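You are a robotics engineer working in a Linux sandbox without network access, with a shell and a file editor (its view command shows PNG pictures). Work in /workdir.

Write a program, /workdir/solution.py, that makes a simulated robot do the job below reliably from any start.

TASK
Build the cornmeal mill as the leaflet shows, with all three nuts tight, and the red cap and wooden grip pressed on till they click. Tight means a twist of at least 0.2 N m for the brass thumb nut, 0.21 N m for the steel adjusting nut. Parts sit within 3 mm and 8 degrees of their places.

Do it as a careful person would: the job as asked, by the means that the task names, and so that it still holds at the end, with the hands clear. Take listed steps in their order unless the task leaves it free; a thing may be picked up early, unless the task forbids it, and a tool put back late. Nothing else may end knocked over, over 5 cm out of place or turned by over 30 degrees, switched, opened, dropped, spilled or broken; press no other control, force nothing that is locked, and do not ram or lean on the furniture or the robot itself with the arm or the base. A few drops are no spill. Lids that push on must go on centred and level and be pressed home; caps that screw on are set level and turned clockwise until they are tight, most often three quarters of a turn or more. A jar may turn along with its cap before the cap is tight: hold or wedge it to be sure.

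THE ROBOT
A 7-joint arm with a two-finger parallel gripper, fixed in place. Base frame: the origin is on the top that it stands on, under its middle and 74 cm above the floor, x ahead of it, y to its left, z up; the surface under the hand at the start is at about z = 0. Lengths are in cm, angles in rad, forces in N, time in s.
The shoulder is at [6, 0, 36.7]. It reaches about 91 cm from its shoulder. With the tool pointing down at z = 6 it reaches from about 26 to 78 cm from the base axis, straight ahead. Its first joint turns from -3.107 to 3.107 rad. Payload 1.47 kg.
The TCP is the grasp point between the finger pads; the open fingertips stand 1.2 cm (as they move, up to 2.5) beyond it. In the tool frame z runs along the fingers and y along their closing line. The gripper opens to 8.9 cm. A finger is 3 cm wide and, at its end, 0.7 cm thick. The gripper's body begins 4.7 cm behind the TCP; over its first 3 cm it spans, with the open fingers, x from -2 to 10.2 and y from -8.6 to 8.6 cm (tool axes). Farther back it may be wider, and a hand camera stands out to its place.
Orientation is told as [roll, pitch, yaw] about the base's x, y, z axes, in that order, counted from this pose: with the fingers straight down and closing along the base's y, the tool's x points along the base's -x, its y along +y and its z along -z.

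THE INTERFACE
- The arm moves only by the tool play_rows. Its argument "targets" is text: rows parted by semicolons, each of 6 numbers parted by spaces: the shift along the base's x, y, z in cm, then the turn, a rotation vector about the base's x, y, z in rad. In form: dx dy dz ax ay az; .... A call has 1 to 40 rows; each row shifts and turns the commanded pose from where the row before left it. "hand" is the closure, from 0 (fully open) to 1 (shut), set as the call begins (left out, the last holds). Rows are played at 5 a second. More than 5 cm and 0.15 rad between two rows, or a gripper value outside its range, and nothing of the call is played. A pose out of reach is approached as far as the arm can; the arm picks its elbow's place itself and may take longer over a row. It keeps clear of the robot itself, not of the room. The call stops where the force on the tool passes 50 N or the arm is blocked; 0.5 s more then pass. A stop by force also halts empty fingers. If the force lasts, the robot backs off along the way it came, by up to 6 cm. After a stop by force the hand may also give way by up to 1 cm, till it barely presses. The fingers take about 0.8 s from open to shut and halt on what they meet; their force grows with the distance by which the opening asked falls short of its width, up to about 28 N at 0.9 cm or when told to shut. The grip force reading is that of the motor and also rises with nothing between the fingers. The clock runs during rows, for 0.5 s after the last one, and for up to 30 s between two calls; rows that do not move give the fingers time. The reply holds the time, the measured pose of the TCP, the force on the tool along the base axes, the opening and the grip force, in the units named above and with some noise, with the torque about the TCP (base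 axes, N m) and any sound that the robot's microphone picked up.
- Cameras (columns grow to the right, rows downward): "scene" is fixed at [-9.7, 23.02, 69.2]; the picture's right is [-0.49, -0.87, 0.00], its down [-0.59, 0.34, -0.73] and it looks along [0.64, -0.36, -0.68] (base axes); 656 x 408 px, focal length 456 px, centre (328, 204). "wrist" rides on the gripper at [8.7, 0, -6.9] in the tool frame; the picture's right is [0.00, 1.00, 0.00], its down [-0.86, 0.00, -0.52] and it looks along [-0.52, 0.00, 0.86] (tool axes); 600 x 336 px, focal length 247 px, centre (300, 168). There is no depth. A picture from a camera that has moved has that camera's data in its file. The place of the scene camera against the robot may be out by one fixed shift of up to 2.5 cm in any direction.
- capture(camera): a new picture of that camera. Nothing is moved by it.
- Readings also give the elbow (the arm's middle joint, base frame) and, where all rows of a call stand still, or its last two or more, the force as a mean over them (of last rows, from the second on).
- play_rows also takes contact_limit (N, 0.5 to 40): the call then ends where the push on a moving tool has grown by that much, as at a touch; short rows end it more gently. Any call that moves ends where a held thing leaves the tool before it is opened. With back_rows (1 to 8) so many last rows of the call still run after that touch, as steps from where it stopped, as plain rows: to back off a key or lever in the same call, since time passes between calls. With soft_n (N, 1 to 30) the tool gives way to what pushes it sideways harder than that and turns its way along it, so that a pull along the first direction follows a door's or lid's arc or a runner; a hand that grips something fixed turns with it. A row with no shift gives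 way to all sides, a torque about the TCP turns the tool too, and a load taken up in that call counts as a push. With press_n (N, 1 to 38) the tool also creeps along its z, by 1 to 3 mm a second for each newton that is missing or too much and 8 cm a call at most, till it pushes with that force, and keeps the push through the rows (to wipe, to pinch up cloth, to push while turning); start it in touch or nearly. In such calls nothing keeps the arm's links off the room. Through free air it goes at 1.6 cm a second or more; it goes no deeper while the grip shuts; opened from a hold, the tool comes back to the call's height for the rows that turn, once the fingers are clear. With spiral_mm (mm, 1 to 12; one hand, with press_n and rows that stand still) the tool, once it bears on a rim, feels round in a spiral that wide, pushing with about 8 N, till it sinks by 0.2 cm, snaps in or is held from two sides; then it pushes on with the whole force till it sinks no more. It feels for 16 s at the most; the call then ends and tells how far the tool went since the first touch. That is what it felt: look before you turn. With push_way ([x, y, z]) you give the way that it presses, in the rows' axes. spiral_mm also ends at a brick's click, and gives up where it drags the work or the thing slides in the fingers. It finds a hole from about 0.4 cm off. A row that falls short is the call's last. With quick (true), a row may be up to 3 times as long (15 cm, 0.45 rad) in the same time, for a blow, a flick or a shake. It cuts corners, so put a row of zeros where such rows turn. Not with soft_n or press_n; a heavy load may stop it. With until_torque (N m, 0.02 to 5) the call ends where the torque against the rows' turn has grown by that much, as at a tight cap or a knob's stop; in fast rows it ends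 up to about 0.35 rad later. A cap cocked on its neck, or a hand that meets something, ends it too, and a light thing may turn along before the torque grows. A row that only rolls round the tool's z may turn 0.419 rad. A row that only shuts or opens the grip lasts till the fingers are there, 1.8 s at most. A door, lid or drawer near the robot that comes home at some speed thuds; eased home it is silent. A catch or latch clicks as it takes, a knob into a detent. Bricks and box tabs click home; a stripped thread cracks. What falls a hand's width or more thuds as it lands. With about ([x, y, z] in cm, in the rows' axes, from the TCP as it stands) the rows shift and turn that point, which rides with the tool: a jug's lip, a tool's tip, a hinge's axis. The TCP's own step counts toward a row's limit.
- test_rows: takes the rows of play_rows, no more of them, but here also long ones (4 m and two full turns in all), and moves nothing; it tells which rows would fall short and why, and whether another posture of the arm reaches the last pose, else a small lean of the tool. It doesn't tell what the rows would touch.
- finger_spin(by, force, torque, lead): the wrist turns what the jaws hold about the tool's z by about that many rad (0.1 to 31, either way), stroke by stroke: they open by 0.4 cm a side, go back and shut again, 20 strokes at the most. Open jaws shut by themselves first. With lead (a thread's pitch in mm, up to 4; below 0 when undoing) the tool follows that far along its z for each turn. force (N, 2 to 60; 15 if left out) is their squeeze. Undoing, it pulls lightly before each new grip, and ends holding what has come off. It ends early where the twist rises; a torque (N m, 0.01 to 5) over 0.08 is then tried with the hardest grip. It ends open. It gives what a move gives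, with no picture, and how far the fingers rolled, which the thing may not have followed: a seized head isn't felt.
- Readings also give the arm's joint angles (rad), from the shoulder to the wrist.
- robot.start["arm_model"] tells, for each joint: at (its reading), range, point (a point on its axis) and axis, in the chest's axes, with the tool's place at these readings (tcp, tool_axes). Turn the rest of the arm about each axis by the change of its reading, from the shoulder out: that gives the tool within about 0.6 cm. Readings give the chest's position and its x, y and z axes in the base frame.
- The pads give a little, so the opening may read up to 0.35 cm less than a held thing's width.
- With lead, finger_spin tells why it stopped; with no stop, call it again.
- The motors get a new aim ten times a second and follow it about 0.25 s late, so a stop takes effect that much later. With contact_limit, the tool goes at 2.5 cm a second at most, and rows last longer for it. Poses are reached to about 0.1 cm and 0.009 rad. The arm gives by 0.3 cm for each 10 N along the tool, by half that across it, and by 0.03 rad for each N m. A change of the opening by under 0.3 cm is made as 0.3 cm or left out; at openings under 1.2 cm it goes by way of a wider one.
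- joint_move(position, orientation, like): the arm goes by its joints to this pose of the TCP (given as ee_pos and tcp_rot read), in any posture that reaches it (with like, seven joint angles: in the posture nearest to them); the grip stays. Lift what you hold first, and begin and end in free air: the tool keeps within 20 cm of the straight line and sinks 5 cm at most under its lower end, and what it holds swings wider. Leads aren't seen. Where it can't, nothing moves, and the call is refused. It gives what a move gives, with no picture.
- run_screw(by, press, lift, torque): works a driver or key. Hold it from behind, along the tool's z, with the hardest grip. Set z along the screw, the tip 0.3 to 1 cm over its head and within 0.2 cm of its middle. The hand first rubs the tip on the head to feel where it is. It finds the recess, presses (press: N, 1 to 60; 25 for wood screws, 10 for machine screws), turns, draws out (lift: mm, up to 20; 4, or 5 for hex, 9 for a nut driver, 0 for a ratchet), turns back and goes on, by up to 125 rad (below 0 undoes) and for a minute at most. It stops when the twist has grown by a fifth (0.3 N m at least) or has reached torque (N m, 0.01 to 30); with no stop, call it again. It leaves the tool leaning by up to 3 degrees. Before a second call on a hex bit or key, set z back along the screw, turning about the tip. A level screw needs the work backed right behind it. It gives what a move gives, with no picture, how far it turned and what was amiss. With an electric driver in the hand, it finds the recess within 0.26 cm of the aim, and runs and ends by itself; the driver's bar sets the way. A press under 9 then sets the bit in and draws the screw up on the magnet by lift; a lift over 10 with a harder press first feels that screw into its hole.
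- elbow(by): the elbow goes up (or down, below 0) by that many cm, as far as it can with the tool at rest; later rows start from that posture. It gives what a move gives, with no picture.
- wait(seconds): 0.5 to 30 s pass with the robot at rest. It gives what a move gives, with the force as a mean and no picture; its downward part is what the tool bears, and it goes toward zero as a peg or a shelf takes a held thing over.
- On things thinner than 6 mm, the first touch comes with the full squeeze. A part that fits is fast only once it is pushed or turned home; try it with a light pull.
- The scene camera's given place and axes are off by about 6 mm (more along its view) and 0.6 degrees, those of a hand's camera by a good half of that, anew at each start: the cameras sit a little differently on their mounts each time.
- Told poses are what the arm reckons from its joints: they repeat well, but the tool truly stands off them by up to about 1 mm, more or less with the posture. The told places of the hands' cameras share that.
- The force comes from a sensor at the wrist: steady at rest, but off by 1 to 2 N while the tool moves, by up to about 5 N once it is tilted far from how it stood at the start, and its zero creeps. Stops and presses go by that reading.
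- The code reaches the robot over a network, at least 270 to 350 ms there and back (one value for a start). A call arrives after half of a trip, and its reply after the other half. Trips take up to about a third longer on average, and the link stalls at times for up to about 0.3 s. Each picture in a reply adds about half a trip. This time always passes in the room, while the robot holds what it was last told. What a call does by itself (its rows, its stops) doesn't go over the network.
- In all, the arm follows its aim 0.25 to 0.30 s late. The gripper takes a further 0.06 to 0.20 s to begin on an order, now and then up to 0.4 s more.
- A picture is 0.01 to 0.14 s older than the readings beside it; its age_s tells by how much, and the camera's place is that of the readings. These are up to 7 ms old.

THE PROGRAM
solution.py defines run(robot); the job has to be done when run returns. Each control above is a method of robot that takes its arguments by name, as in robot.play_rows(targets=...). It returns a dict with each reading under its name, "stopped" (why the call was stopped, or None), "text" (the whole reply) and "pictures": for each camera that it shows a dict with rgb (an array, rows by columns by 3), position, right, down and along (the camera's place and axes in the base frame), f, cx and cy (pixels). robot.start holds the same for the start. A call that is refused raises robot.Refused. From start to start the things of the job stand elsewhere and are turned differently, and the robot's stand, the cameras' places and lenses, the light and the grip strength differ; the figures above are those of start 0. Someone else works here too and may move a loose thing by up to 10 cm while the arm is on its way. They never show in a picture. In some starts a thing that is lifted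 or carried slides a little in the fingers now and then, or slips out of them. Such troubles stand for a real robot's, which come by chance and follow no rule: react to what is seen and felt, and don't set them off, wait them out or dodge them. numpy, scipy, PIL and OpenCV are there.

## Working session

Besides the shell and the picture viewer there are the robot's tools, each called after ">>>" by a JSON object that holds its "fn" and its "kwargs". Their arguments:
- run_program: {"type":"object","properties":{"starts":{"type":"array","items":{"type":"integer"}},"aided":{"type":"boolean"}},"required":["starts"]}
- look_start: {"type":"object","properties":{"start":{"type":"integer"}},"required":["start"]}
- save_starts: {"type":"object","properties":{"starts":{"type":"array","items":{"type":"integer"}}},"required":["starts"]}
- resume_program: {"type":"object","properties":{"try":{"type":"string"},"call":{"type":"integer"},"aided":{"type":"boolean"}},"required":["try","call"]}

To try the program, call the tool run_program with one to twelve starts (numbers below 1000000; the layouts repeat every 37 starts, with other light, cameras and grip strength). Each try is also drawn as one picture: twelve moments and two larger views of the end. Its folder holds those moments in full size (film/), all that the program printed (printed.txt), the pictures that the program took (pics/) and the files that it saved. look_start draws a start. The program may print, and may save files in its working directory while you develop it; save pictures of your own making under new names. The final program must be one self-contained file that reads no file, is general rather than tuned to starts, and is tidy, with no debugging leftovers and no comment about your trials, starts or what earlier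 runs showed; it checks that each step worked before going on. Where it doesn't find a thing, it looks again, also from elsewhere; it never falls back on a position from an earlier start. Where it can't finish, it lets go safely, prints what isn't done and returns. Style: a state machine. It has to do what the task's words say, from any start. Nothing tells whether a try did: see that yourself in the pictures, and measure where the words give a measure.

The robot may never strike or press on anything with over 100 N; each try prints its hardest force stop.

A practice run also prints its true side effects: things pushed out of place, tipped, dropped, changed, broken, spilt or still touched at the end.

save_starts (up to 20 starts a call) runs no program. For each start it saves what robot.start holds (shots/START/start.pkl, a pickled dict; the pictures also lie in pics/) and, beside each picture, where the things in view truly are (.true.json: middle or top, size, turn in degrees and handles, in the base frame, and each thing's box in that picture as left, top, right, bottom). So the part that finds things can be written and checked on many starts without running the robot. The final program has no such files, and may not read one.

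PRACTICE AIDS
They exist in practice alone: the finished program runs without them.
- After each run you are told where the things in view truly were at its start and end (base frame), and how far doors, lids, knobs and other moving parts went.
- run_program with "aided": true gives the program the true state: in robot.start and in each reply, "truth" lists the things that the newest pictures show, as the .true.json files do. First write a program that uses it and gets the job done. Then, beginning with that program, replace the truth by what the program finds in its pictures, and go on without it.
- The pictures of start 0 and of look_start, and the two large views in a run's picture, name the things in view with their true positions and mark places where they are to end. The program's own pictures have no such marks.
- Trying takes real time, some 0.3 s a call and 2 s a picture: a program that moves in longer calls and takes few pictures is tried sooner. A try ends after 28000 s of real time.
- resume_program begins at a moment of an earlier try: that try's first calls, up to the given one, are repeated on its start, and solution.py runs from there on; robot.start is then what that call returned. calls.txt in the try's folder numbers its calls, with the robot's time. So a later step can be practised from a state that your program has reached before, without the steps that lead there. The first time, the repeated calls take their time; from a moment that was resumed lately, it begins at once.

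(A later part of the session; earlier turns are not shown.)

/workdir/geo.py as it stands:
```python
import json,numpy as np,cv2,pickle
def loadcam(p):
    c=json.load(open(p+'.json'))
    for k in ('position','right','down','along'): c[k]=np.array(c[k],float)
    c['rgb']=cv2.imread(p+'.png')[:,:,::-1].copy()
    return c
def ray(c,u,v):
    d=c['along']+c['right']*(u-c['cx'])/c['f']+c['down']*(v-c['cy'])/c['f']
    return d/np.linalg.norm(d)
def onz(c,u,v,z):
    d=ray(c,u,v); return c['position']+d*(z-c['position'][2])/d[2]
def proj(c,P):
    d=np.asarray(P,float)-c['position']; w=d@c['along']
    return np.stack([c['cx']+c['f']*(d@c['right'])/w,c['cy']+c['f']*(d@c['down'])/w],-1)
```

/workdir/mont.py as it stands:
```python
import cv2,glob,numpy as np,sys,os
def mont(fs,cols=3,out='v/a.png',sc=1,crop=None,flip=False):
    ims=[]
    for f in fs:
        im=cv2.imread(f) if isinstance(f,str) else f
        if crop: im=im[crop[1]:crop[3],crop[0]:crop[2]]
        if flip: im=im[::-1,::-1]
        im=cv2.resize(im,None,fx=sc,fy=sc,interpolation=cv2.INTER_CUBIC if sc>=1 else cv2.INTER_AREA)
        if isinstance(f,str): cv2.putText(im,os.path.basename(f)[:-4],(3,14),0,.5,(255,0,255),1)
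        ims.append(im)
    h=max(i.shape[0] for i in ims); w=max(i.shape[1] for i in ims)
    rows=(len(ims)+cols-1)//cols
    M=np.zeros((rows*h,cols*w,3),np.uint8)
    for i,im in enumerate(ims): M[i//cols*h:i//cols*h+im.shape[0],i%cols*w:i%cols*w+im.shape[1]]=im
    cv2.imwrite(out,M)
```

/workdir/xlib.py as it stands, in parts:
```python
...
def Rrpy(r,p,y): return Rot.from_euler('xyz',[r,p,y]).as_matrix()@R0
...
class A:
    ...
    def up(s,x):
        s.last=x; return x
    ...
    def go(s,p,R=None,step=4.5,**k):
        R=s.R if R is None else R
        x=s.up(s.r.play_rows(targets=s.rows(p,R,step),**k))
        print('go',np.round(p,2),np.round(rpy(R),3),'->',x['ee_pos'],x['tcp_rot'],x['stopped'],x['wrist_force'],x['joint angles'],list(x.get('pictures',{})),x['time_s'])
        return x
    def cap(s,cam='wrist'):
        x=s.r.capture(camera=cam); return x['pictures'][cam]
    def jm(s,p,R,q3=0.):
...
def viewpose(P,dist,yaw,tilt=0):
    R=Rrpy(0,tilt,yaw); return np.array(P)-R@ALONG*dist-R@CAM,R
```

View /workdir/v/a.png

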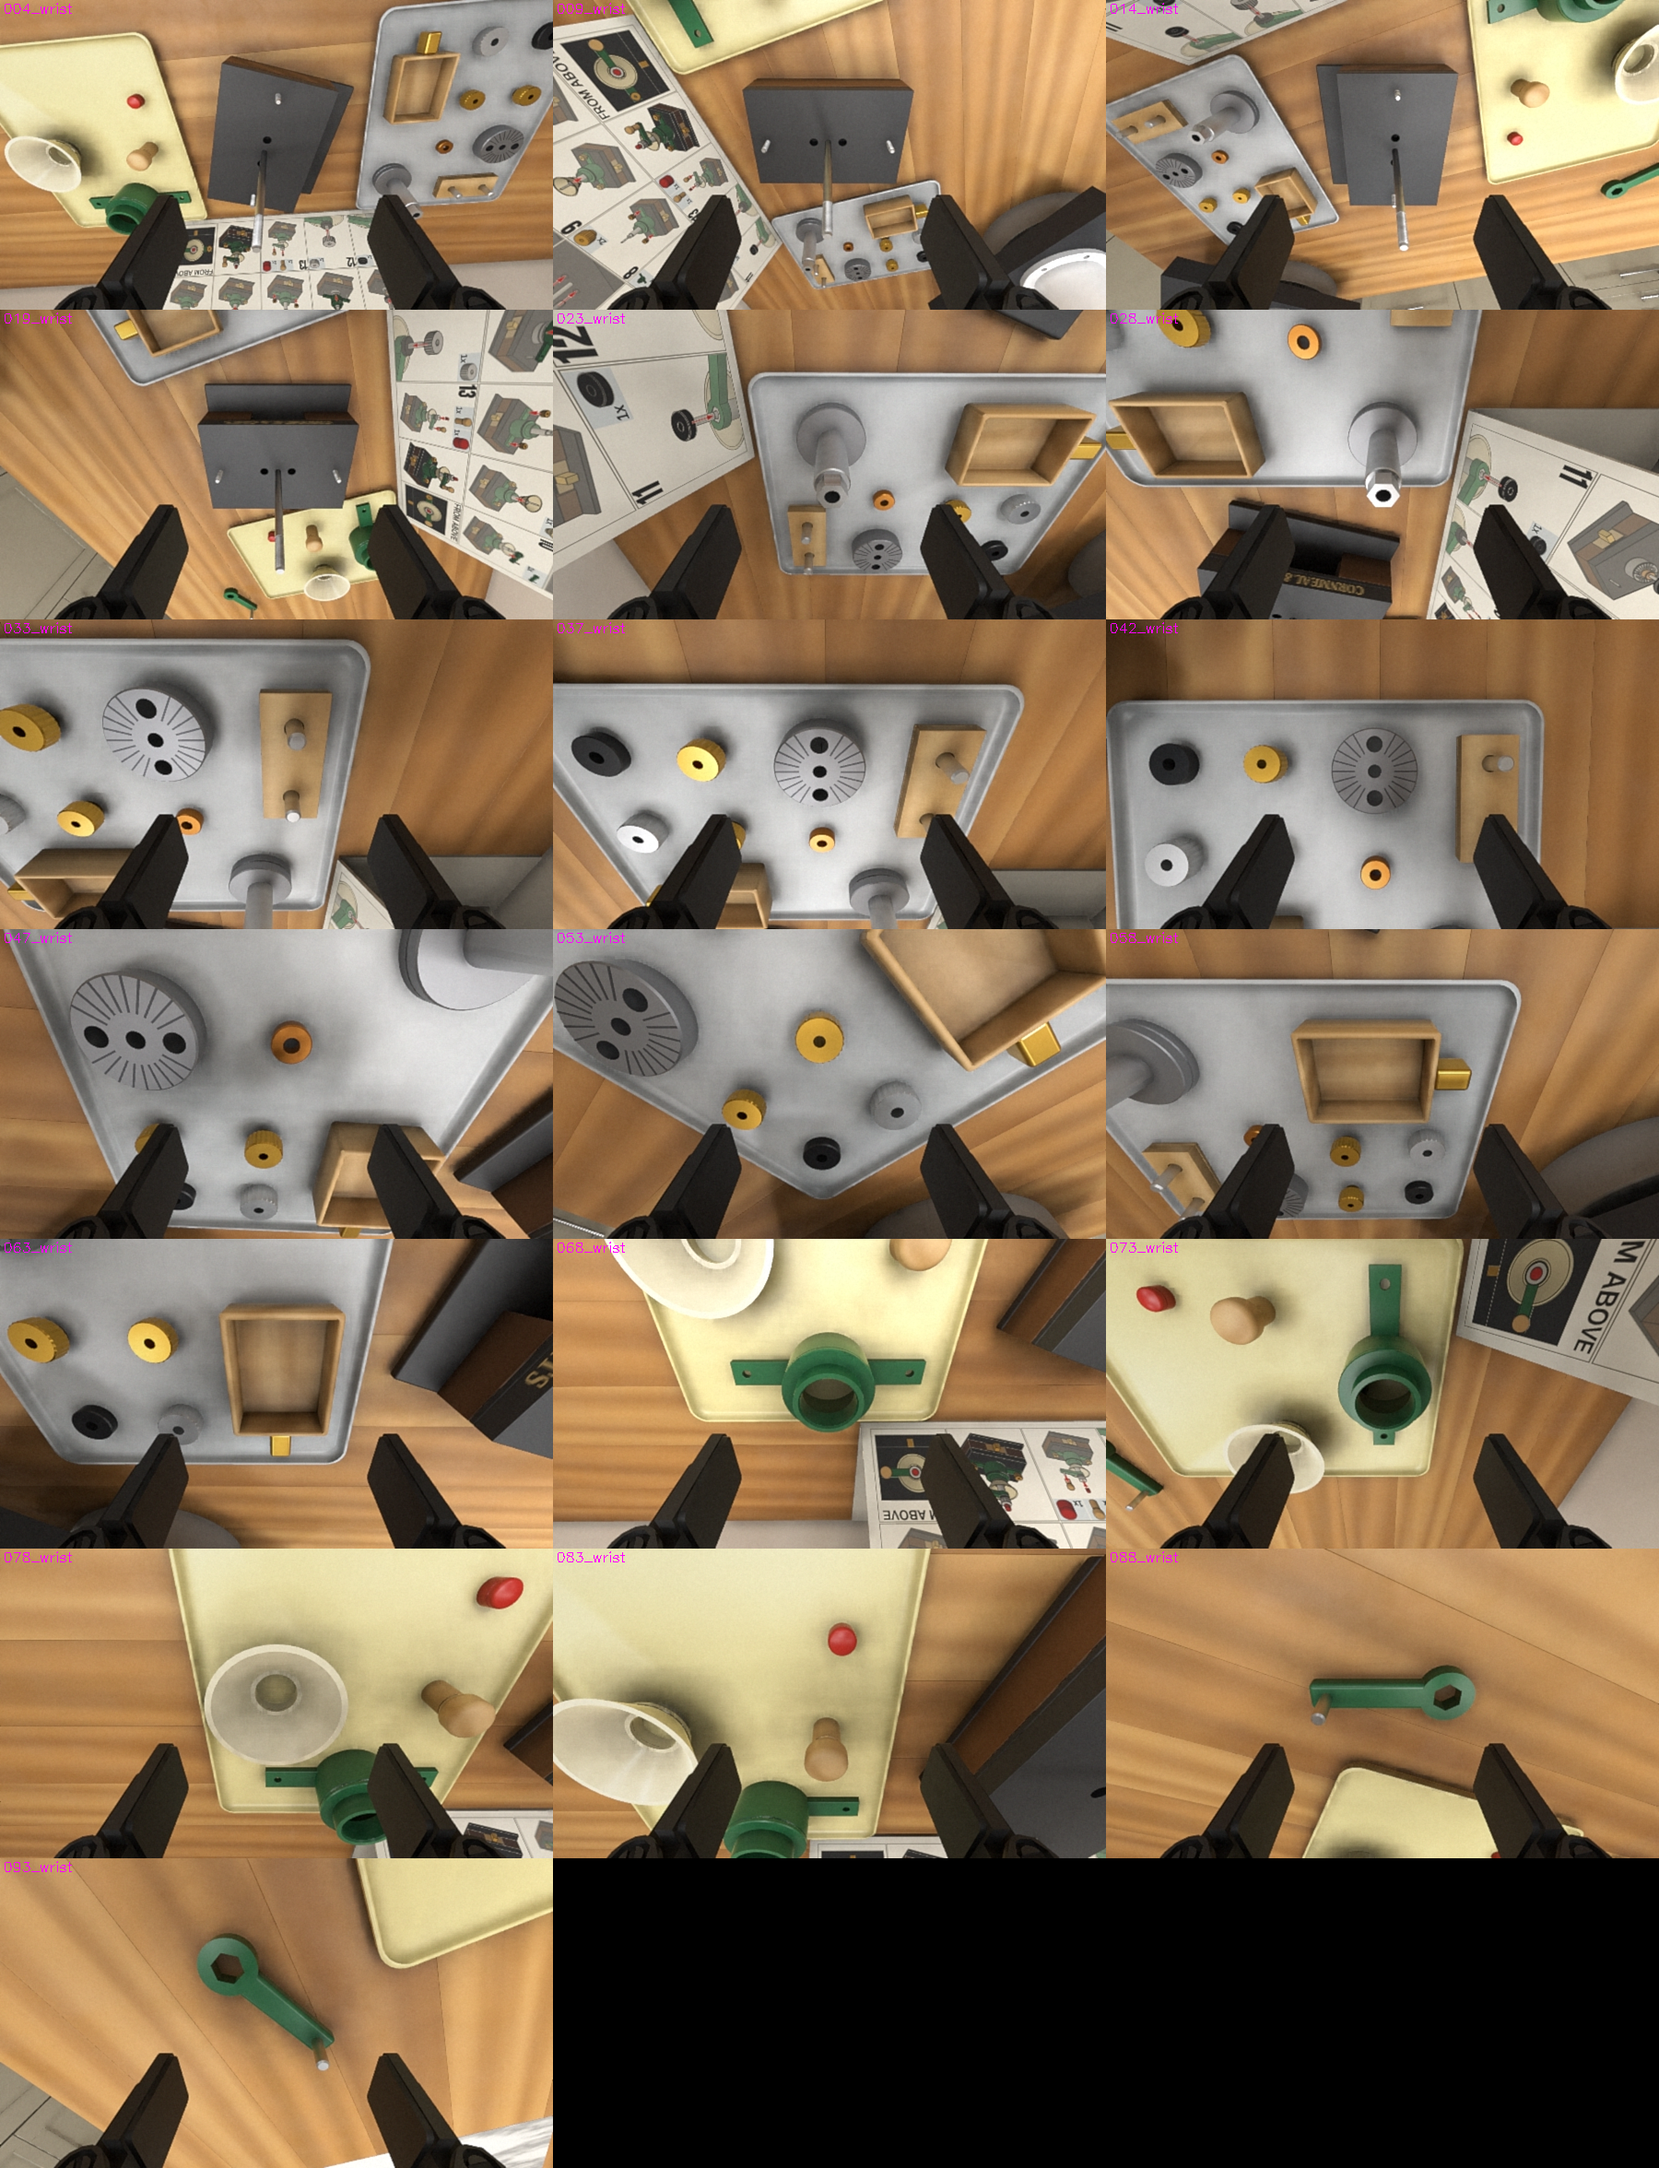

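```bash
cd /workdir && cat > x1.py <<'E'
import builtins
LOG=open('log.txt','w')
def print(*a): builtins.print(*a,file=LOG,flush=True)
def run(robot):
    a=A(robot)
    c=robot.start['pictures']['scene']
    C=np.array(c['position']); d=np.array(c['along'])-0.08*np.array(c['down']); d/=np.linalg.norm(d)
    Pm=C+d*50
    z=np.array(c['down'])-d*(d@np.array(c['down'])); z/=np.linalg.norm(z)
    a.go([45,-30,36])
    for y in (d,np.cross(z,d)):
        for sg in (1,-1):
            R=np.array([np.cross(sg*y,z),sg*y,z]).T
            if a.jm(Pm+z*10,R) is not None: break
        for h in (0,0.7,1):
            a.up(robot.play_rows(targets='0 0 0 0 0 0;'*5+'0 0 0 0 0 0',hand=h))
            print('HAND',a.last['ee_pos'],a.last['tcp_rot'],a.last['opening'],a.last['finger_force'])
            robot.capture(camera='scene')
            if y is d: robot.capture(camera='wrist')
    a.up(robot.play_rows(targets='0 0 0 0 0 0',hand=0))
    def view(P,dist,yaw,tilt=0,safe=24,tag=''):
        p,R=viewpose(P,dist,np.radians(yaw),tilt)
        if a.p[2]<safe-.5: a.go([a.p[0],a.p[1],safe])
        if a.jm([p[0],p[1],max(safe,p[2])],R) is None: return
        if p[2]<safe: a.go(p,R)
        x=robot.capture(camera='wrist'); print('PIC',tag)
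    o=np.array([55.8,16.1,0]); e=np.array([.707,-.707,0]); u=np.array([.354,.354,.866])
    view(o+e*33+u*17,21,45,tilt=-0.45,safe=27)
    view(o+e*33+u*6,19,45,tilt=-0.2,safe=27)
    view([57,-7,9],26,115,tilt=-0.35,safe=27)
    view([57,-7,9],26,25+180,tilt=0,safe=27)
    view([57,-7,9],26,-65,tilt=-0.45,safe=27)
    a.go(a.p+[0,0,15])
E
cat xlib.py kin.py x1.py > solution.py
```

```text
(no output)
```

>>> {"fn": "run_program", "kwargs": {"starts": [15], "aided": true}}

```text
start 15: the program ran to its end; ended at 67 s after 39 calls; force stops 0; side effects: none; picture: runs/006_start15/film.png
truly, at the start (base frame, cm): cornmeal mill base middle [57.1, -6.7, 10.3], turned -155.0 degrees; meal scoop box middle [37.3, -0.3, 1.8], turned -44.0 degrees; steel dowel middle [39.8, 23.6, 2.2], turned -44.0 degrees; lower grinding burr middle [34.6, 17.5, 1.3], turned -44.0 degrees; bronze bearing middle [40.0, 12.3, 0.9], turned -44.0 degrees; upper grinding burr middle [49.0, 11.2, 4.7], turned -44.0 degrees; green burr housing middle [81.5, -20.2, 3.3], turned -48.0 degrees; cream hopper middle [78.9, -32.9, 2.5], turned -48.0 degrees; green crank middle [62.8, -42.0, 1.8], turned -25.0 degrees; black spacer middle [24.2, 7.4, 0.9], turned -44.0 degrees; brass thumb nut middle [29.0, 12.4, 1.3], turned -44.0 degrees; brass thumb nut middle [34.1, 7.6, 1.3], turned -44.0 degrees; steel adjusting nut middle [29.2, 2.5, 1.1], turned -44.0 degrees; red spindle cap middle [64.2, -27.1, 1.3], turned -48.0 degrees; wooden crank grip middle [70.4, -22.8, 2.8], turned -48.0 degrees; pale yellow enamel tray middle [75.1, -28.0, 0.6], turned -48.0 degrees
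truly, at the end (base frame, cm): cornmeal mill base middle [57.1, -6.7, 10.3], turned -155.0 degrees; meal scoop box middle [37.3, -0.3, 1.8], turned -44.0 degrees; steel dowel middle [39.8, 23.6, 2.2], turned -44.0 degrees; steel dowel middle [43.4, 20.1, 2.2], turned -44.0 degrees; lower grinding burr middle [34.6, 17.5, 1.3], turned -44.0 degrees; bronze bearing middle [40.0, 12.3, 0.9], turned -44.0 degrees; upper grinding burr middle [49.0, 11.2, 4.7], turned -44.0 degrees; green burr housing middle [81.5, -20.2, 3.3], turned -48.0 degrees; cream hopper middle [78.9, -32.9, 2.5], turned -48.0 degrees; green crank middle [62.8, -42.0, 1.8], turned -25.0 degrees; black spacer middle [24.2, 7.4, 0.9], turned -44.0 degrees; brass thumb nut middle [29.0, 12.4, 1.3], turned -44.0 degrees; brass thumb nut middle [34.1, 7.6, 1.3], turned -44.0 degrees; steel adjusting nut middle [29.2, 2.5, 1.1], turned -44.0 degrees; red spindle cap middle [64.2, -27.1, 1.3], turned -48.0 degrees; wooden crank grip middle [70.4, -22.8, 2.8], turned -48.0 degrees
```

```bash
cd /workdir && grep -E "HAND|refused" runs/006_start15/log.txt; cat > hand.py <<'E'
from geo import *
from mont import *
exec(open('xlib.py').read())
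import re
fs=sorted(glob.glob('runs/006_start15/pics/*scene.png'))[1:]
H=[l for l in open('runs/006_start15/log.txt') if l.startswith('HAND')]
outs=[]
for i,(f,l) in enumerate(zip(fs,H)):
    if i in (1,): continue
    p,r=[np.array(eval(x)) for x in re.findall(r'\[.*?\]',l)]
    R=Rrpy(*r); c=loadcam(f[:-4])
    ax=R[:,0] if i<3 else R[:,1]
    S=18
    a,b=np.meshgrid(np.arange(-11,13 if i<3 else 11,1/S),np.arange(-30,5,1/S))
    uv=proj(c,p+a[...,None]*ax+b[...,None]*R[:,2]).astype(np.float32)-.5
    im=cv2.remap(np.ascontiguousarray(c['rgb'][:,:,::-1]),uv[...,0],uv[...,1],cv2.INTER_CUBIC)
    im=(255*(im/255.)**.7).astype(np.uint8)
    for k in range(-10,13,2):
        cv2.line(im,((k+11)*S,0),((k+11)*S,im.shape[0]),(0,0,255) if k==0 else (255,120,0),1) if k%4==0 else 0; cv2.putText(im,str(k),((k+11)*S-5,im.shape[0]-4),0,.35,(0,0,0))
    for k in range(-28,5,4):
        cv2.line(im,(0,(k+30)*S),(im.shape[1],(k+30)*S),(0,0,255) if k==0 else (255,120,0),1); cv2.putText(im,str(k),(0,(k+30)*S-2),0,.4,(0,0,0))
    outs.append(im)
mont(outs,3)
mont(sorted(glob.glob('runs/006_start15/pics/*wrist.png'))[2:],2,'v/b.png',flip=True)
E
python3 hand.py
```

```text
HAND [49.94, -55.86, 32.05] [-0.527, 0.002, -0.077] 8.87 0.0
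HAND [49.97, -55.84, 32.05] [-0.527, 0.002, -0.075] 2.72 0.0
HAND [49.97, -55.84, 32.04] [-0.527, 0.002, -0.075] 0.0 21.7
HAND [49.99, -55.8, 32.08] [0.0, -0.529, -1.642] 8.87 0.0
HAND [49.99, -55.8, 32.07] [0.0, -0.529, -1.642] 2.72 0.0
HAND [49.99, -55.8, 32.06] [0.0, -0.529, -1.642] 0.0 22.5
```

View /workdir/v/a.png

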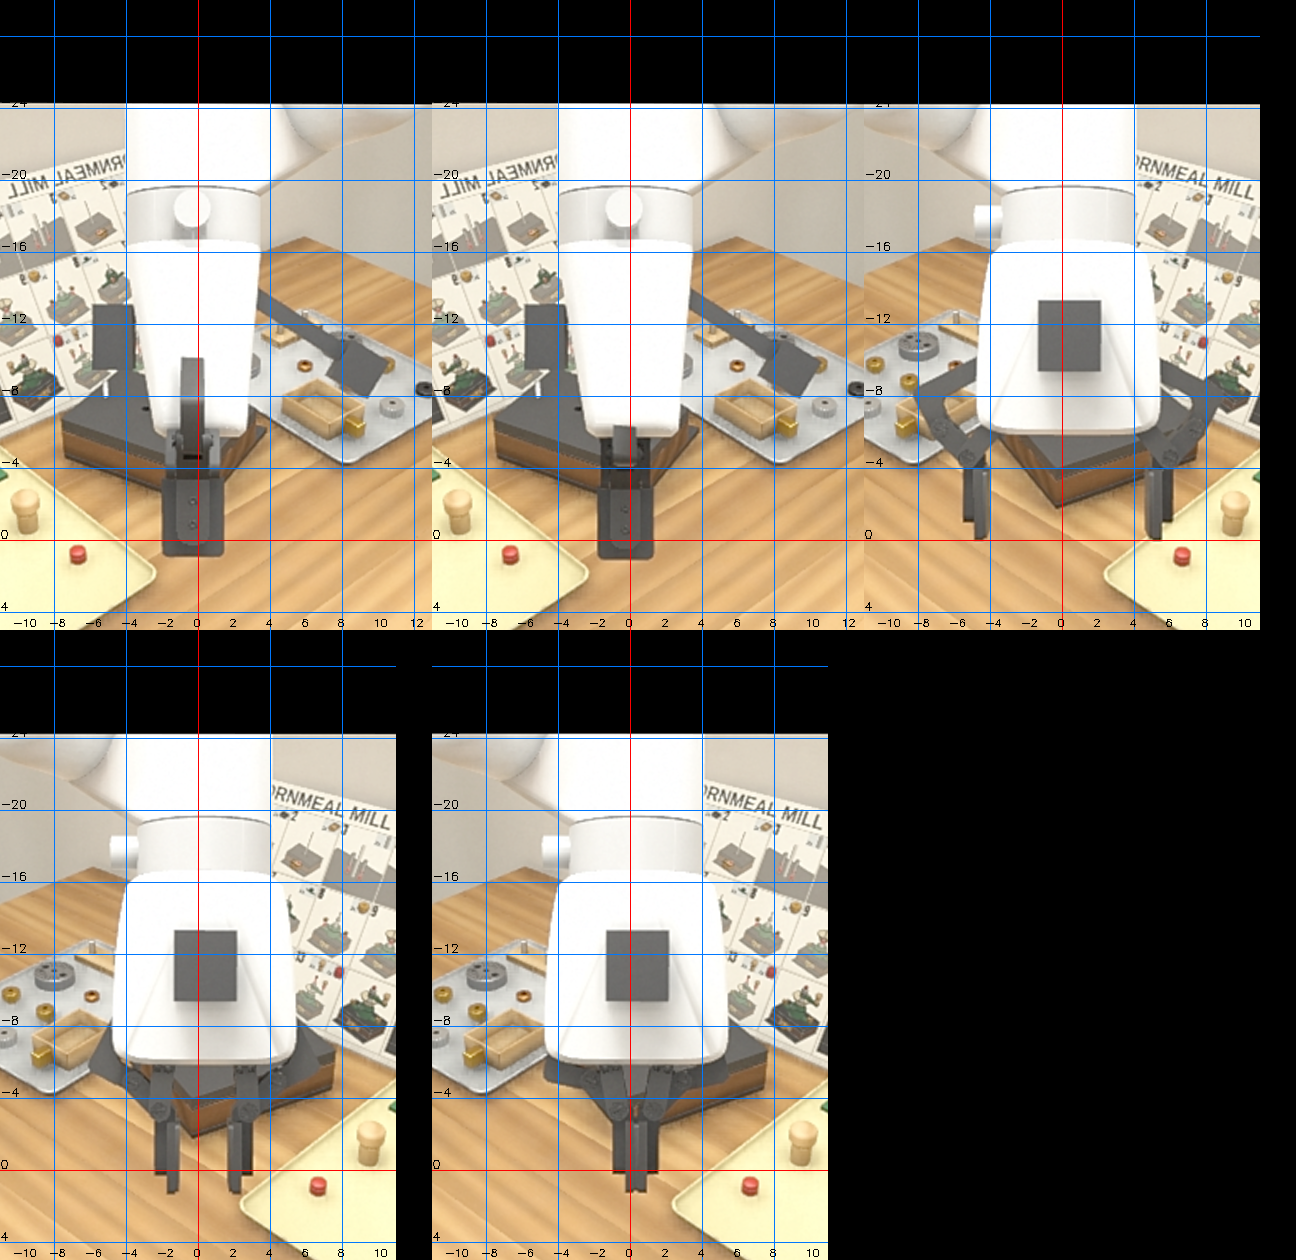

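View /workdir/v/b.png

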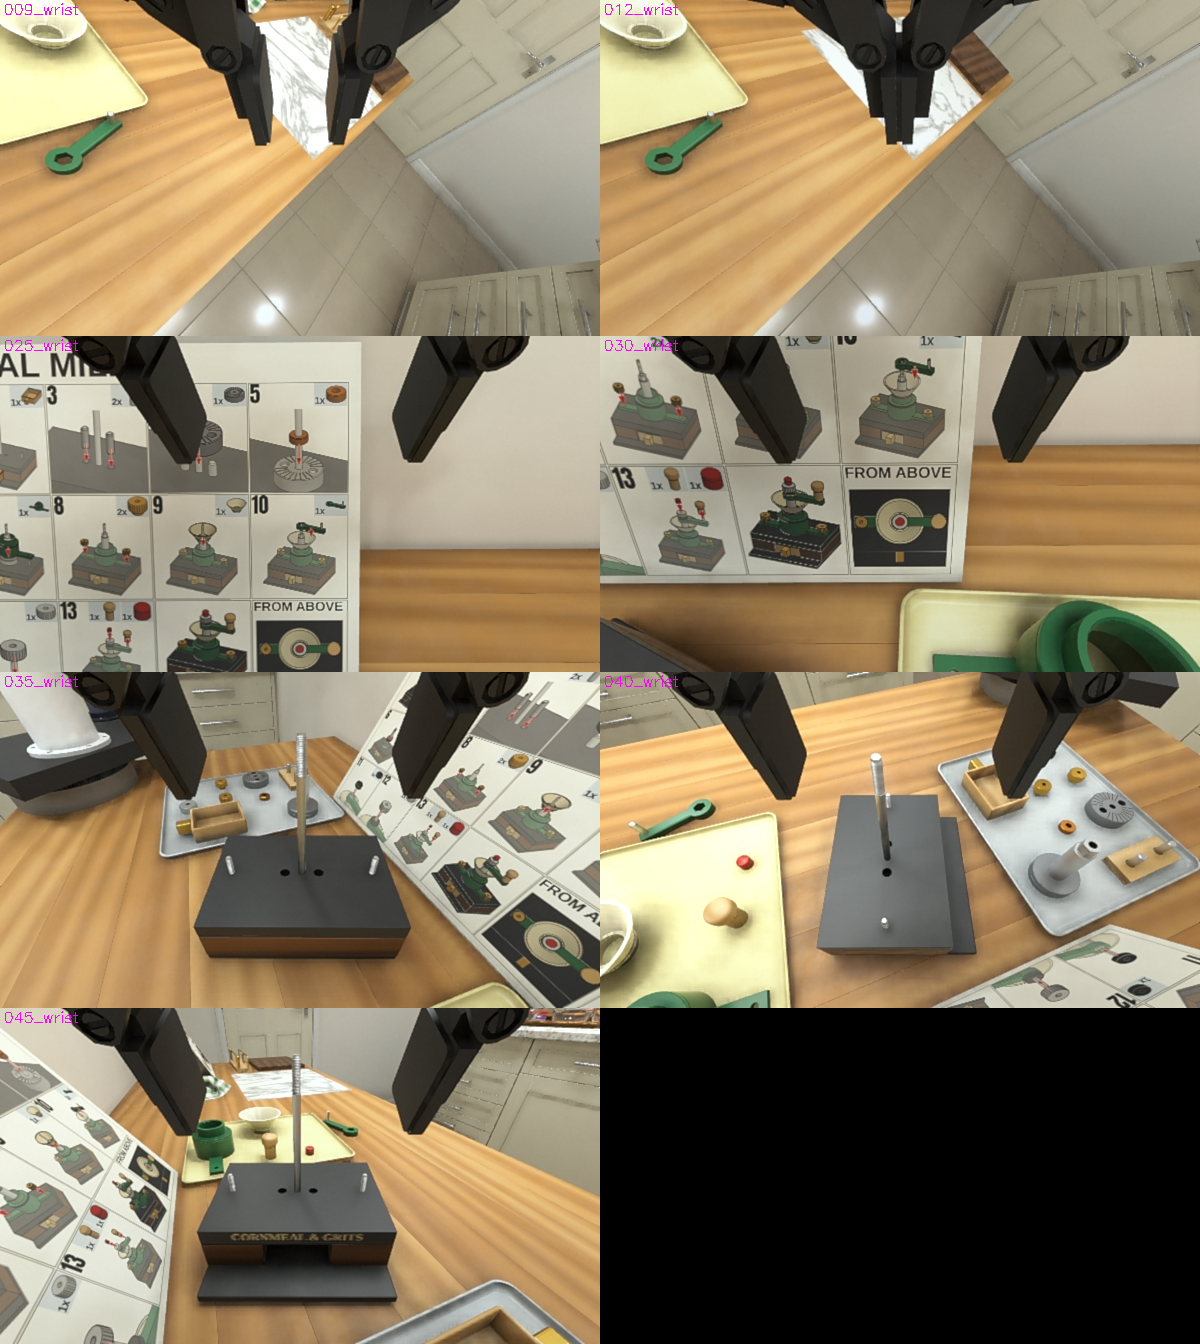

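```bash
cd /workdir
cat > ov.py <<'E'
from geo import *
from mont import *
def Rz(a): c,s=np.cos(a),np.sin(a); return np.array([[c,-s,0],[s,c,0],[0,0,1]])
def circ(r,z,x=0,y=0,n=48): t=np.linspace(0,2*np.pi,n+1); return np.c_[x+r*np.cos(t),y+r*np.sin(t),np.full(n+1,z)]
def rect(x0,x1,y0,y1,z): return np.array([[x0,y0,z],[x1,y0,z],[x1,y1,z],[x0,y1,z],[x0,y0,z]],float)
def overlay(c,polys,sc=4,pad=12,box=None,gamma=.75):
    uv=[proj(c,p) for p in polys]; al=np.vstack(uv)
    x0,y0=np.maximum(al.min(0)-pad,0).astype(int); x1,y1=np.minimum(al.max(0)+pad,c['rgb'].shape[1::-1]).astype(int)
    if box: x0,y0,x1,y1=box
    im=cv2.resize(c['rgb'][y0:y1,x0:x1,::-1],None,fx=sc,fy=sc,interpolation=cv2.INTER_CUBIC)
    im=(255*(im/255.)**gamma).astype(np.uint8)
    for q in uv:
        q=((q-[x0,y0])*sc-.5)
        if len(q)<10: q=np.vstack([np.linspace(a,b,max(2,int(np.linalg.norm(b-a)/7))) for a,b in zip(q[:-1],q[1:])])
        for p in q: cv2.circle(im,tuple((p*16).astype(int)),14,(255,0,255),-1,cv2.LINE_AA,4)
    return im
E
python3 -c "
from ov import *
o=[]
for n in ('045','040'):
    c=loadcam(f'runs/006_start15/pics/{n}_wrist')
    M=[rect(-9.5,9.5,-4.75,8.25,6.3),rect(-9.5,9.5,-8.25,8.25,0.6),rect(-9.5,9.5,-4.75,8.25,4.5),circ(.4,20.5,0,1.75,16),circ(.5,6.3,1.8,1.75,16),circ(.5,6.3,-1.8,1.75,16),circ(.3,8.5,7.2,1.75,12),circ(.3,8.5,-7.2,1.75,12)]
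    o.append(overlay(c,[m@Rz(np.radians(-155)).T+[57.1,-6.7,0] for m in M],sc=3)[::-1,::-1].copy())
mont(o,2)
"
```

```text
(no output)
```

View /workdir/v/a.png

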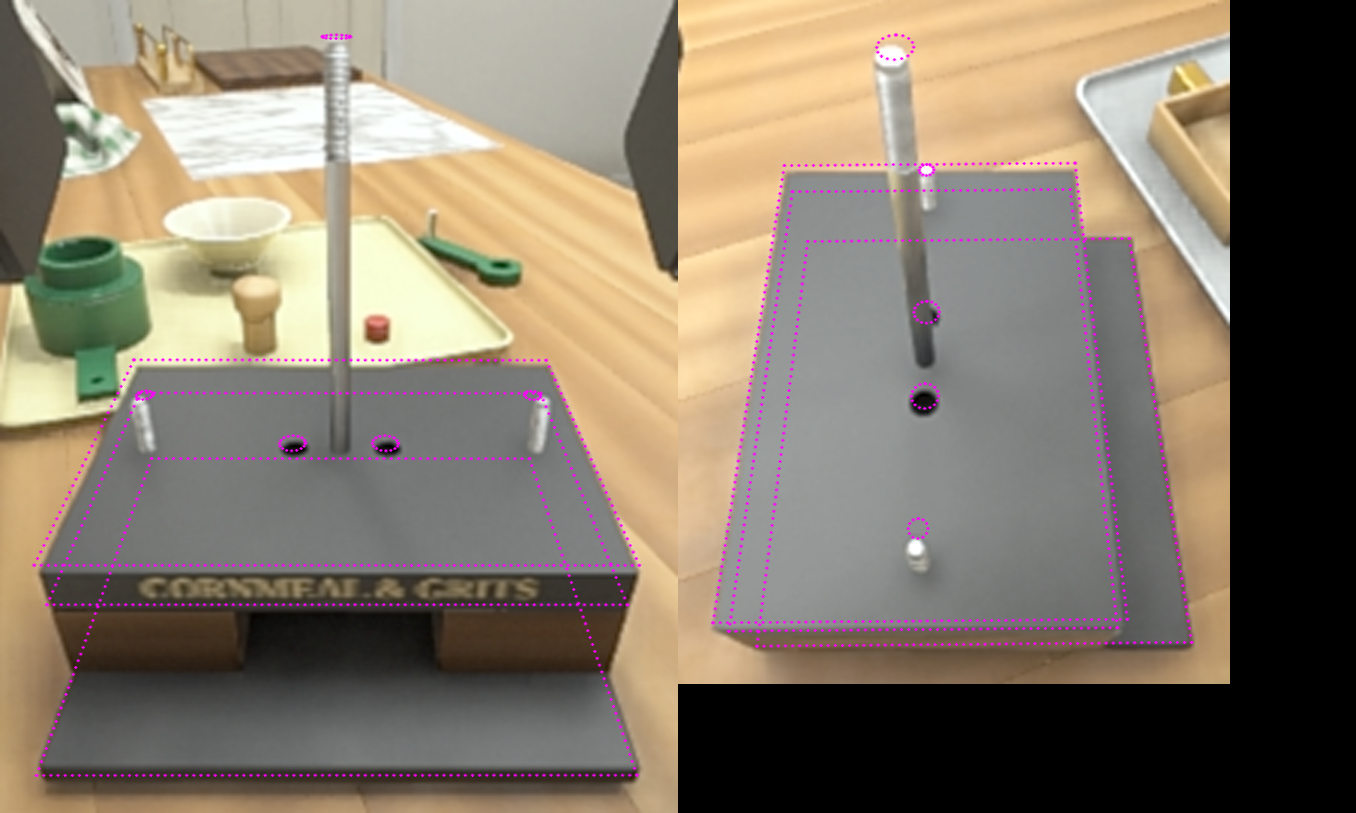

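```bash
mkdir -p /workdir/src && cd /workdir && cat > src/a_head.py <<'E'
"""Builds the cornmeal mill of the leaflet. Lengths are in cm, angles in rad, forces in N."""
import math

import cv2
import numpy as np
from scipy import ndimage
from scipy.spatial.transform import Rotation

PI = math.pi
UP = np.array([0.0, 0.0, 1.0])


# ---------------------------------------------------------------- poses (4 x 4 matrices)

def rot(vector):
    return cv2.Rodrigues(np.asarray(vector, float))[0]


def rotvec(matrix):
    return Rotation.from_matrix(matrix).as_rotvec()


def pose(position=(0, 0, 0), axes=None):
    result = np.eye(4)
    result[:3, 3] = position
    if axes is not None:
        result[:3, :3] = axes
    return result


def upright(x=0.0, y=0.0, z=0.0, yaw=0.0):
    return pose((x, y, z), rot((0, 0, yaw)))


def shifted(frame, shift):
    return pose(frame[:3, 3] + shift, frame[:3, :3])


def inv(frame):
    return pose(-frame[:3, :3].T @ frame[:3, 3], frame[:3, :3].T)


def apply(frame, points):
    return np.asarray(points, float) @ frame[:3, :3].T + frame[:3, 3]


def yaw_of(frame):
    return math.atan2(frame[1, 0], frame[0, 0])


def lean_of(frame):
    return math.acos(min(1.0, max(-1.0, frame[2, 2])))


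def wrap(angle, period=2 * PI):
    return (angle + period / 2) % period - period / 2


def norm(vector):
    return float(np.linalg.norm(vector))


E
cat > src/b_solids.py <<'E'
# ---------------------------------------------------------------- solids and their edges

def line_samples(a, b, step):
    a, b = np.asarray(a, float), np.asarray(b, float)
    count = max(1, int(norm(b - a) / step + 0.37))
    points = a + (np.arange(count)[:, None] + 0.5) / count * (b - a)
    return points, np.tile((b - a) / norm(b - a), (count, 1))


def circle_samples(radius, z, at, step):
    count = max(14, min(72, int(2 * PI * radius / step + 0.37)))
    angle = (np.arange(count) + 0.5) * 2 * PI / count
    cos, sin, zero = np.cos(angle), np.sin(angle), np.zeros(count)
    return np.c_[at[0] + radius * cos, at[1] + radius * sin, zero + z], np.c_[-sin, cos, zero]


class Mark:
    """The rim of a round hole: an edge without a body."""
    planes = None

    def __init__(self, radius, z, at=(0, 0)):
        self.radius, self.z, self.at = radius, z, at

    def edges(self, eye, step):
        return [circle_samples(self.radius, self.z, self.at, step / 2)]


class Outline:
    """The rim of a hole with straight sides."""
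    planes = None

    def __init__(self, corners, z):
        self.corners = np.c_[np.asarray(corners, float), np.full(len(corners), z)]

    def edges(self, eye, step):
        return [line_samples(a, b, step) for a, b in zip(self.corners, np.roll(self.corners, -1, 0))]


class Round:
    """An upright cylinder or cone. `rims` tells which of its two rims show as edges."""

    def __init__(self, radius, z0, z1, top=None, at=(0, 0), rims=(True, True)):
        self.r0, self.r1 = radius, radius if top is None else top
        self.z0, self.z1, self.at, self.rims = z0, z1, np.asarray(at, float), rims
        self.slope = (self.r1 - self.r0) / (z1 - z0)
        angle = np.arange(20) * PI / 10
        normals = np.c_[np.cos(angle), np.sin(angle), np.full(20, -self.slope)]
        offsets = normals[:, :2] @ self.at + 0.985 * self.r0 - self.slope * z0
        sides = np.c_[normals, offsets] / math.hypot(1, self.slope)
        self.planes = np.vstack([sides, [0, 0, 1, z1], [0, 0, -1, -z0]])

    def edges(self, eye, step):
        found = [circle_samples(r, z, self.at, step)
                 for r, z, shown in zip((self.r0, self.r1), (self.z0, self.z1), self.rims) if shown]
        away = eye[:2] - self.at
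        ratio = (self.r0 + self.slope * (eye[2] - self.z0)) / max(norm(away), 1e-6)
        if abs(ratio) < 0.97:
            for side in (-1, 1):
                angle = math.atan2(away[1], away[0]) + side * math.acos(ratio)
                way = np.array([math.cos(angle), math.sin(angle)])
                found.append(line_samples([*(self.at + self.r0 * way), self.z0],
                                          [*(self.at + self.r1 * way), self.z1], step))
        return found


class Prism:
    """An upright prism on a convex, anticlockwise outline."""

    def __init__(self, corners, z0, z1):
        self.corners, self.z0, self.z1 = np.asarray(corners, float), z0, z1
        along = np.roll(self.corners, -1, 0) - self.corners
        normals = np.c_[along[:, 1], -along[:, 0]] / np.linalg.norm(along, axis=1)[:, None]
        sides = np.c_[normals, np.zeros(len(normals)), np.sum(normals * self.corners, 1)]
        self.planes = np.vstack([sides, [0, 0, 1, z1], [0, 0, -1, -z0]])

    def edges(self, eye, step):
        return (Outline(self.corners, self.z0).edges(eye, step) + Outline(self.corners, self.z1).edges(eye, step)
                + [line_samples([*c, self.z0], [*c, self.z1], step) for c in self.corners])


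def oblong(x0, x1, y0, y1):
    return [(x0, y0), (x1, y0), (x1, y1), (x0, y1)]


def block(x0, x1, y0, y1, z0, z1):
    return Prism(oblong(x0, x1, y0, y1), z0, z1)


def hexagon(radius, first=0.0):
    return [(radius * math.cos(first + k * PI / 3), radius * math.sin(first + k * PI / 3)) for k in range(6)]


def hidden(points, eye, solids, grow=-0.02):
    """Which points the solids hide from the eye (all in the solids' frame)."""
    result = np.zeros(len(points), bool)
    for solid in solids:
        if solid.planes is None:
            continue
        normals, offsets = solid.planes[:, :3], solid.planes[:, 3] + grow
        start = points @ normals.T - offsets
        change = normals @ eye - offsets - start
        change[np.abs(change) < 1e-9] = 1e-9
        crossing = -start / change
        enter = np.where(change < 0, crossing, 0).max(1)
        leave = np.where(change > 0, crossing, 1).min(1)
        result |= np.maximum(enter, 0) < np.minimum(leave, 1)
    return result


def distance_to(points, solids):
    """About how far each point is from the nearest solid; below zero inside one."""
    result = np.full(len(points), 1e3)
    for solid in solids:
        if solid.planes is not None:
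            result = np.minimum(result, (points @ solid.planes[:, :3].T - solid.planes[:, 3]).max(1))
    return result


def all_edges(solids, eye, step):
    found = [edge for solid in solids for edge in solid.edges(eye, step)]
    return np.vstack([e[0] for e in found]), np.vstack([e[1] for e in found])


E
cat > dims.py <<'E'
exec(open('src/a_head.py').read()+open('src/b_solids.py').read())
from geo import loadcam
from mont import mont,glob
from scipy.optimize import least_squares
def camT(c,he):
    R=np.array([c['right'],c['down'],c['along']]).T; U,_,V=np.linalg.svd(R)
    return pose(c['position'],U@V)@pose(he[:3],rot(he[3:6]))
def prj(c,T,P,he=None):
    q=apply(inv(T),P); x=q[:,:2]/q[:,2:]
    if he is not None and len(he)>6: x=x*(1+he[6]+he[7]*(x*x).sum(1))[:,None]
    return x*c['f']+[c['cx'],c['cy']]
def fingermask(c):
    m=np.zeros((336,600),np.uint8)
    for s in (1,-1):
        p=np.array([(168,208),(196,208),(208,258),(178,336),(50,336),(108,290)]); 
        if s<0: p=np.c_[600-p[:,0],p[:,1]]
        cv2.fillPoly(m,[p],1)
    return m
def measure(c,uv,n,R):
    img=c.setdefault('img',cv2.GaussianBlur(c['rgb'].astype(np.float32),(0,0),.6))
    s=np.arange(-R-1,R+1.01,.5); t=np.c_[-n[:,1],n[:,0]]
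    prof=0
    for k in (-1,0,1):
        q=(uv[:,None]+k*t[:,None]+s[None,:,None]*n[:,None]-.5).astype(np.float32)
        prof=prof+cv2.remap(img,q[...,0],q[...,1],cv2.INTER_CUBIC,borderMode=cv2.BORDER_REPLICATE)/3
    g=np.linalg.norm(prof[:,2:]-prof[:,:-2],axis=2); s=s[1:-1]
    pk=(g[:,1:-1]>=g[:,:-2])&(g[:,1:-1]>=g[:,2:])
    sc=np.where(pk,g[:,1:-1]*np.exp(-.5*(s[1:-1]/(.7*R))**2),0)
    i=sc.argmax(1)+1; r=np.arange(len(i)); a,b,d=g[r,i-1],g[r,i],g[r,i+1]
    off=s[i]+.25*(a-d)/np.minimum(a-2*b+d,-1e-6)
    return off,np.where(sc.max(1)>0,b,0)
def fit(sets,model,d0,free,step=.3,fithe=True,radii=(6,4,3,2,2,1.5),show=None,sc=3,nhe=6,cols=2,fixz=True):
    """sets: list of dict(cams,pose=[x,y,z,yaw],he)"""
    def unpack(x):
        d=dict(d0); d.update(zip(free,x)); k=len(free); out=[]
        for S in sets:
            p=np.array(S['pose'],float); p[[0,1,3]]+=x[k:k+3]; k+=3; he=np.array(S['he'],float)
            if fithe: he[:nhe]+=x[k:k+nhe]; k+=nhe
            out.append((upright(*p),he,p))
        return d,out
    x=np.r_[[d0[k] for k in free],np.zeros(len(sets)*(3+nhe*fithe))]
    def geom(x,sel=None):
        d,o=unpack(x); M=model(**d); res=[]
        for S,(W,he,_) in zip(sets,o):
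            for c in S['cams']:
                T=camT(c,he); eye=apply(inv(W),T[:3,3]); P,Tn=all_edges(M,eye,step)
                if sel is None:
                    uv=prj(c,T,apply(W,P),he); t=prj(c,T,apply(W,P+.01*Tn),he)-uv; t/=np.linalg.norm(t,axis=1)[:,None]
                    ok=~hidden(P,eye,M)&(uv[:,0]>4)&(uv[:,0]<596)&(uv[:,1]>4)&(uv[:,1]<332)
                    ok[ok]&=fingermask(c)[uv[ok,1].astype(int),uv[ok,0].astype(int)]==0
                    res.append((c,ok,uv[ok],np.c_[t[ok,1],-t[ok,0]]))
                else: res.append(prj(c,T,apply(W,P[sel[len(res)][1]]),he))
        return res
    for R in radii:
        G=geom(x); ms=[measure(c,uv,n,R) for c,ok,uv,n in G]; x0=x.copy()
        def f(x):
            r=[(((u-uv)*n).sum(1)-off)*np.clip(g/20,0,1) for u,(c,ok,uv,n),(off,g) in zip(geom(x,G),G,ms)]
            return np.r_[np.concatenate(r),(x-x0)*.5]
        r=f(x); J=np.array([(f(x+1e-5*e)-r)/1e-5 for e in np.eye(len(x))]).T
        dx=np.zeros(len(x))
        for _ in range(8):
            w=1/(1+((r+J@dx)/max(.35,R/5))**2); w[-len(x):]=1
            H=J.T@(J*w[:,None]); dx=-np.linalg.solve(H,J.T@(w*r))
        x=x+dx
    d,o=unpack(x); sd=np.sqrt(np.diag(np.linalg.inv(H)))*.4
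    print(model.__name__,' '.join(f'{k}={d[k]:.3f}({s:.3f})' for k,s in zip(free,sd)),'med',np.median(np.abs(r)).round(3))
    for W,he,p in o: print('  pose',p[:3].round(3),round(np.degrees(p[3]),2),'he',he.round(4) if fithe else '')
    ims=[]
    for c,ok,uv,n in geom(x):
        x0,y0=np.maximum(uv.min(0)-8,0).astype(int); x1,y1=(uv.max(0)+8).astype(int)
        im=cv2.resize(c['rgb'][y0:y1,x0:x1,::-1],None,fx=sc,fy=sc,interpolation=cv2.INTER_CUBIC); im=(255*(im/255.)**.75).astype(np.uint8)
        for p in (uv-[x0,y0])*sc-.5: cv2.circle(im,tuple((p*16).astype(int)),14,(255,0,255),-1,cv2.LINE_AA,4)
        ims.append(im)
    return d,o,ims
def cams(run,ns): return [loadcam(f'runs/{run}/pics/{n:03d}_wrist') for n in ns]
E
cat > d1.py <<'E'
from dims import *
def base(top,lid,foot,hy,ap,hx,slot,rs,dx,rh,sx,sz,sr,tip):
    return [block(-hx,hx,-ap,hy,0,foot),block(-hx,hx,-hy,hy,lid,top),block(-hx,-slot,-hy,hy,foot,lid),block(slot,hx,-hy,hy,foot,lid),
     Round(rs,top,tip,rims=(False,True)),Mark(rh,top,(dx,0)),Mark(rh,top,(-dx,0)),Round(sr,top,sz,at=(sx,0),rims=(False,True)),Round(sr,top,sz,at=(-sx,0),rims=(False,True))]
d0=dict(top=6.2,lid=4.4,foot=.6,hy=6.5,ap=10,hx=9.5,slot=3.45,rs=.38,dx=1.8,rh=.55,sx=7.4,sz=8.3,sr=.3,tip=20.45)
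def P(x,y,a): a=np.radians(a); return [x-1.75*np.sin(a),y+1.75*np.cos(a),0,a]
sets=[dict(cams=cams('006_start15',(35,40,45)),pose=P(57.1,-6.7,-155),he=np.zeros(8)),dict(cams=cams('005_start17',(4,9,14,19)),pose=P(48.1,-.6,-153),he=np.zeros(8))]
print([np.round(s['pose'],2) for s in sets])
d,o,ims=fit(sets,base,d0,list(d0),nhe=8,radii=(6,4,3,2,2,2,1.5))
d,o,ims=fit(sets,base,d0,list(d0),nhe=6,radii=(6,4,3,2,2,2,1.5))
mont([ims[2],ims[6]],2)
E
python3 d1.py
```

```text
[array([57.84, -8.29,  0.  , -2.71]), array([48.89, -2.16,  0.  , -2.67])]
base top=6.086(0.011) lid=4.840(0.013) foot=0.804(0.011) hy=6.818(0.012) ap=10.477(0.019) hx=9.970(0.017) slot=3.639(0.013) rs=0.413(0.002) dx=1.897(0.006) rh=0.513(0.004) sx=7.898(0.015) sz=8.422(0.016) sr=0.257(0.003) tip=20.990(0.034) med 0.166
  pose [57.9   -8.455  0.   ] -155.57 he [-7.6000e-03  3.0560e-01 -1.2825e+00  1.6000e-03  1.9000e-03  6.3000e-03
  2.0000e-04 -5.7000e-03]
  pose [48.789 -2.309  0.   ] -158.84 he [ 1.3884e+00  1.1770e-01 -7.0940e-01 -6.3000e-03 -4.6000e-02  8.4800e-02
  1.1000e-03 -1.4100e-02]
base top=6.054(0.009) lid=6.053(0.008) foot=0.793(0.010) hy=6.810(0.010) ap=10.461(0.016) hx=9.958(0.014) slot=3.628(0.010) rs=0.414(0.002) dx=1.899(0.006) rh=0.514(0.004) sx=7.895(0.012) sz=8.385(0.013) sr=0.256(0.003) tip=20.937(0.027) med 0.106
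  pose [57.897 -8.454  0.   ] -155.64 he [ 1.3000e-02  2.9990e-01 -1.2432e+00  2.1000e-03  1.1000e-03  7.1000e-03
  0.0000e+00  0.0000e+00]
  pose [48.874 -2.252  0.   ] -155.24 he [ 0.4043  0.0403 -0.6911 -0.0063 -0.0135  0.0311  0.      0.    ]
```

```bash
cd /workdir && sed -i 's|return np.r_\[np.concatenate(r),(x-x0)\*.5\]|return np.r_[np.concatenate(r),(x-x0)*.5*(pri==0)+x*pri]|; s|^    def geom(x,sel=None):|    pri=np.r_[np.zeros(len(free)),np.tile(np.r_[0,0,0,np.array([3,3,3,200,200,200,0,0])[:nhe*fithe]],len(sets))]\n    def geom(x,sel=None):|' dims.py && python3 - <<'E'
s=open('d1.py').read().split("d,o,ims=fit")[0].replace("print([np","#")
s+='''
free=[k for k in d0 if k not in ('hx',)]
d0.update(top=6.0,lid=4.3,foot=.7,sx=7.5,tip=20.5)
d,o,ims=fit(sets,base,d0,free,nhe=6,radii=(6,4,3,2,2,2,1.5))
d,o,ims=fit(sets,base,d0,free,nhe=8,radii=(6,4,3,2,2,2,1.5))
mont([ims[2],ims[6]],2)
'''
open('d1.py','w').write(s)
E
python3 d1.py
```

```text
base top=5.816(0.009) lid=4.650(0.012) foot=0.793(0.010) hy=6.499(0.002) ap=9.980(0.004) slot=3.470(0.010) rs=0.393(0.002) dx=1.812(0.005) rh=0.488(0.004) sx=7.532(0.005) sz=8.031(0.012) sr=0.248(0.003) tip=20.041(0.012) med 0.184
  pose [57.871 -8.401  0.   ] -155.33 he [-0.0827 -0.0442  0.2149  0.0014  0.005   0.004   0.      0.    ]
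  pose [48.872 -2.162  0.   ] -153.37 he [-0.0921 -0.0196  0.9093 -0.0041  0.0031  0.0028  0.      0.    ]
base top=5.807(0.010) lid=4.649(0.013) foot=0.774(0.010) hy=6.497(0.002) ap=9.978(0.004) slot=3.467(0.010) rs=0.392(0.002) dx=1.809(0.005) rh=0.489(0.004) sx=7.525(0.005) sz=8.027(0.012) sr=0.248(0.003) tip=20.050(0.013) med 0.189
  pose [57.871 -8.401  0.   ] -155.36 he [-0.0678 -0.075   0.044   0.0003  0.0044  0.0042  0.0086 -0.0066]
  pose [48.873 -2.162  0.   ] -153.37 he [-0.0908 -0.0358  0.7765 -0.0046  0.003   0.0029  0.0057 -0.004 ]
```

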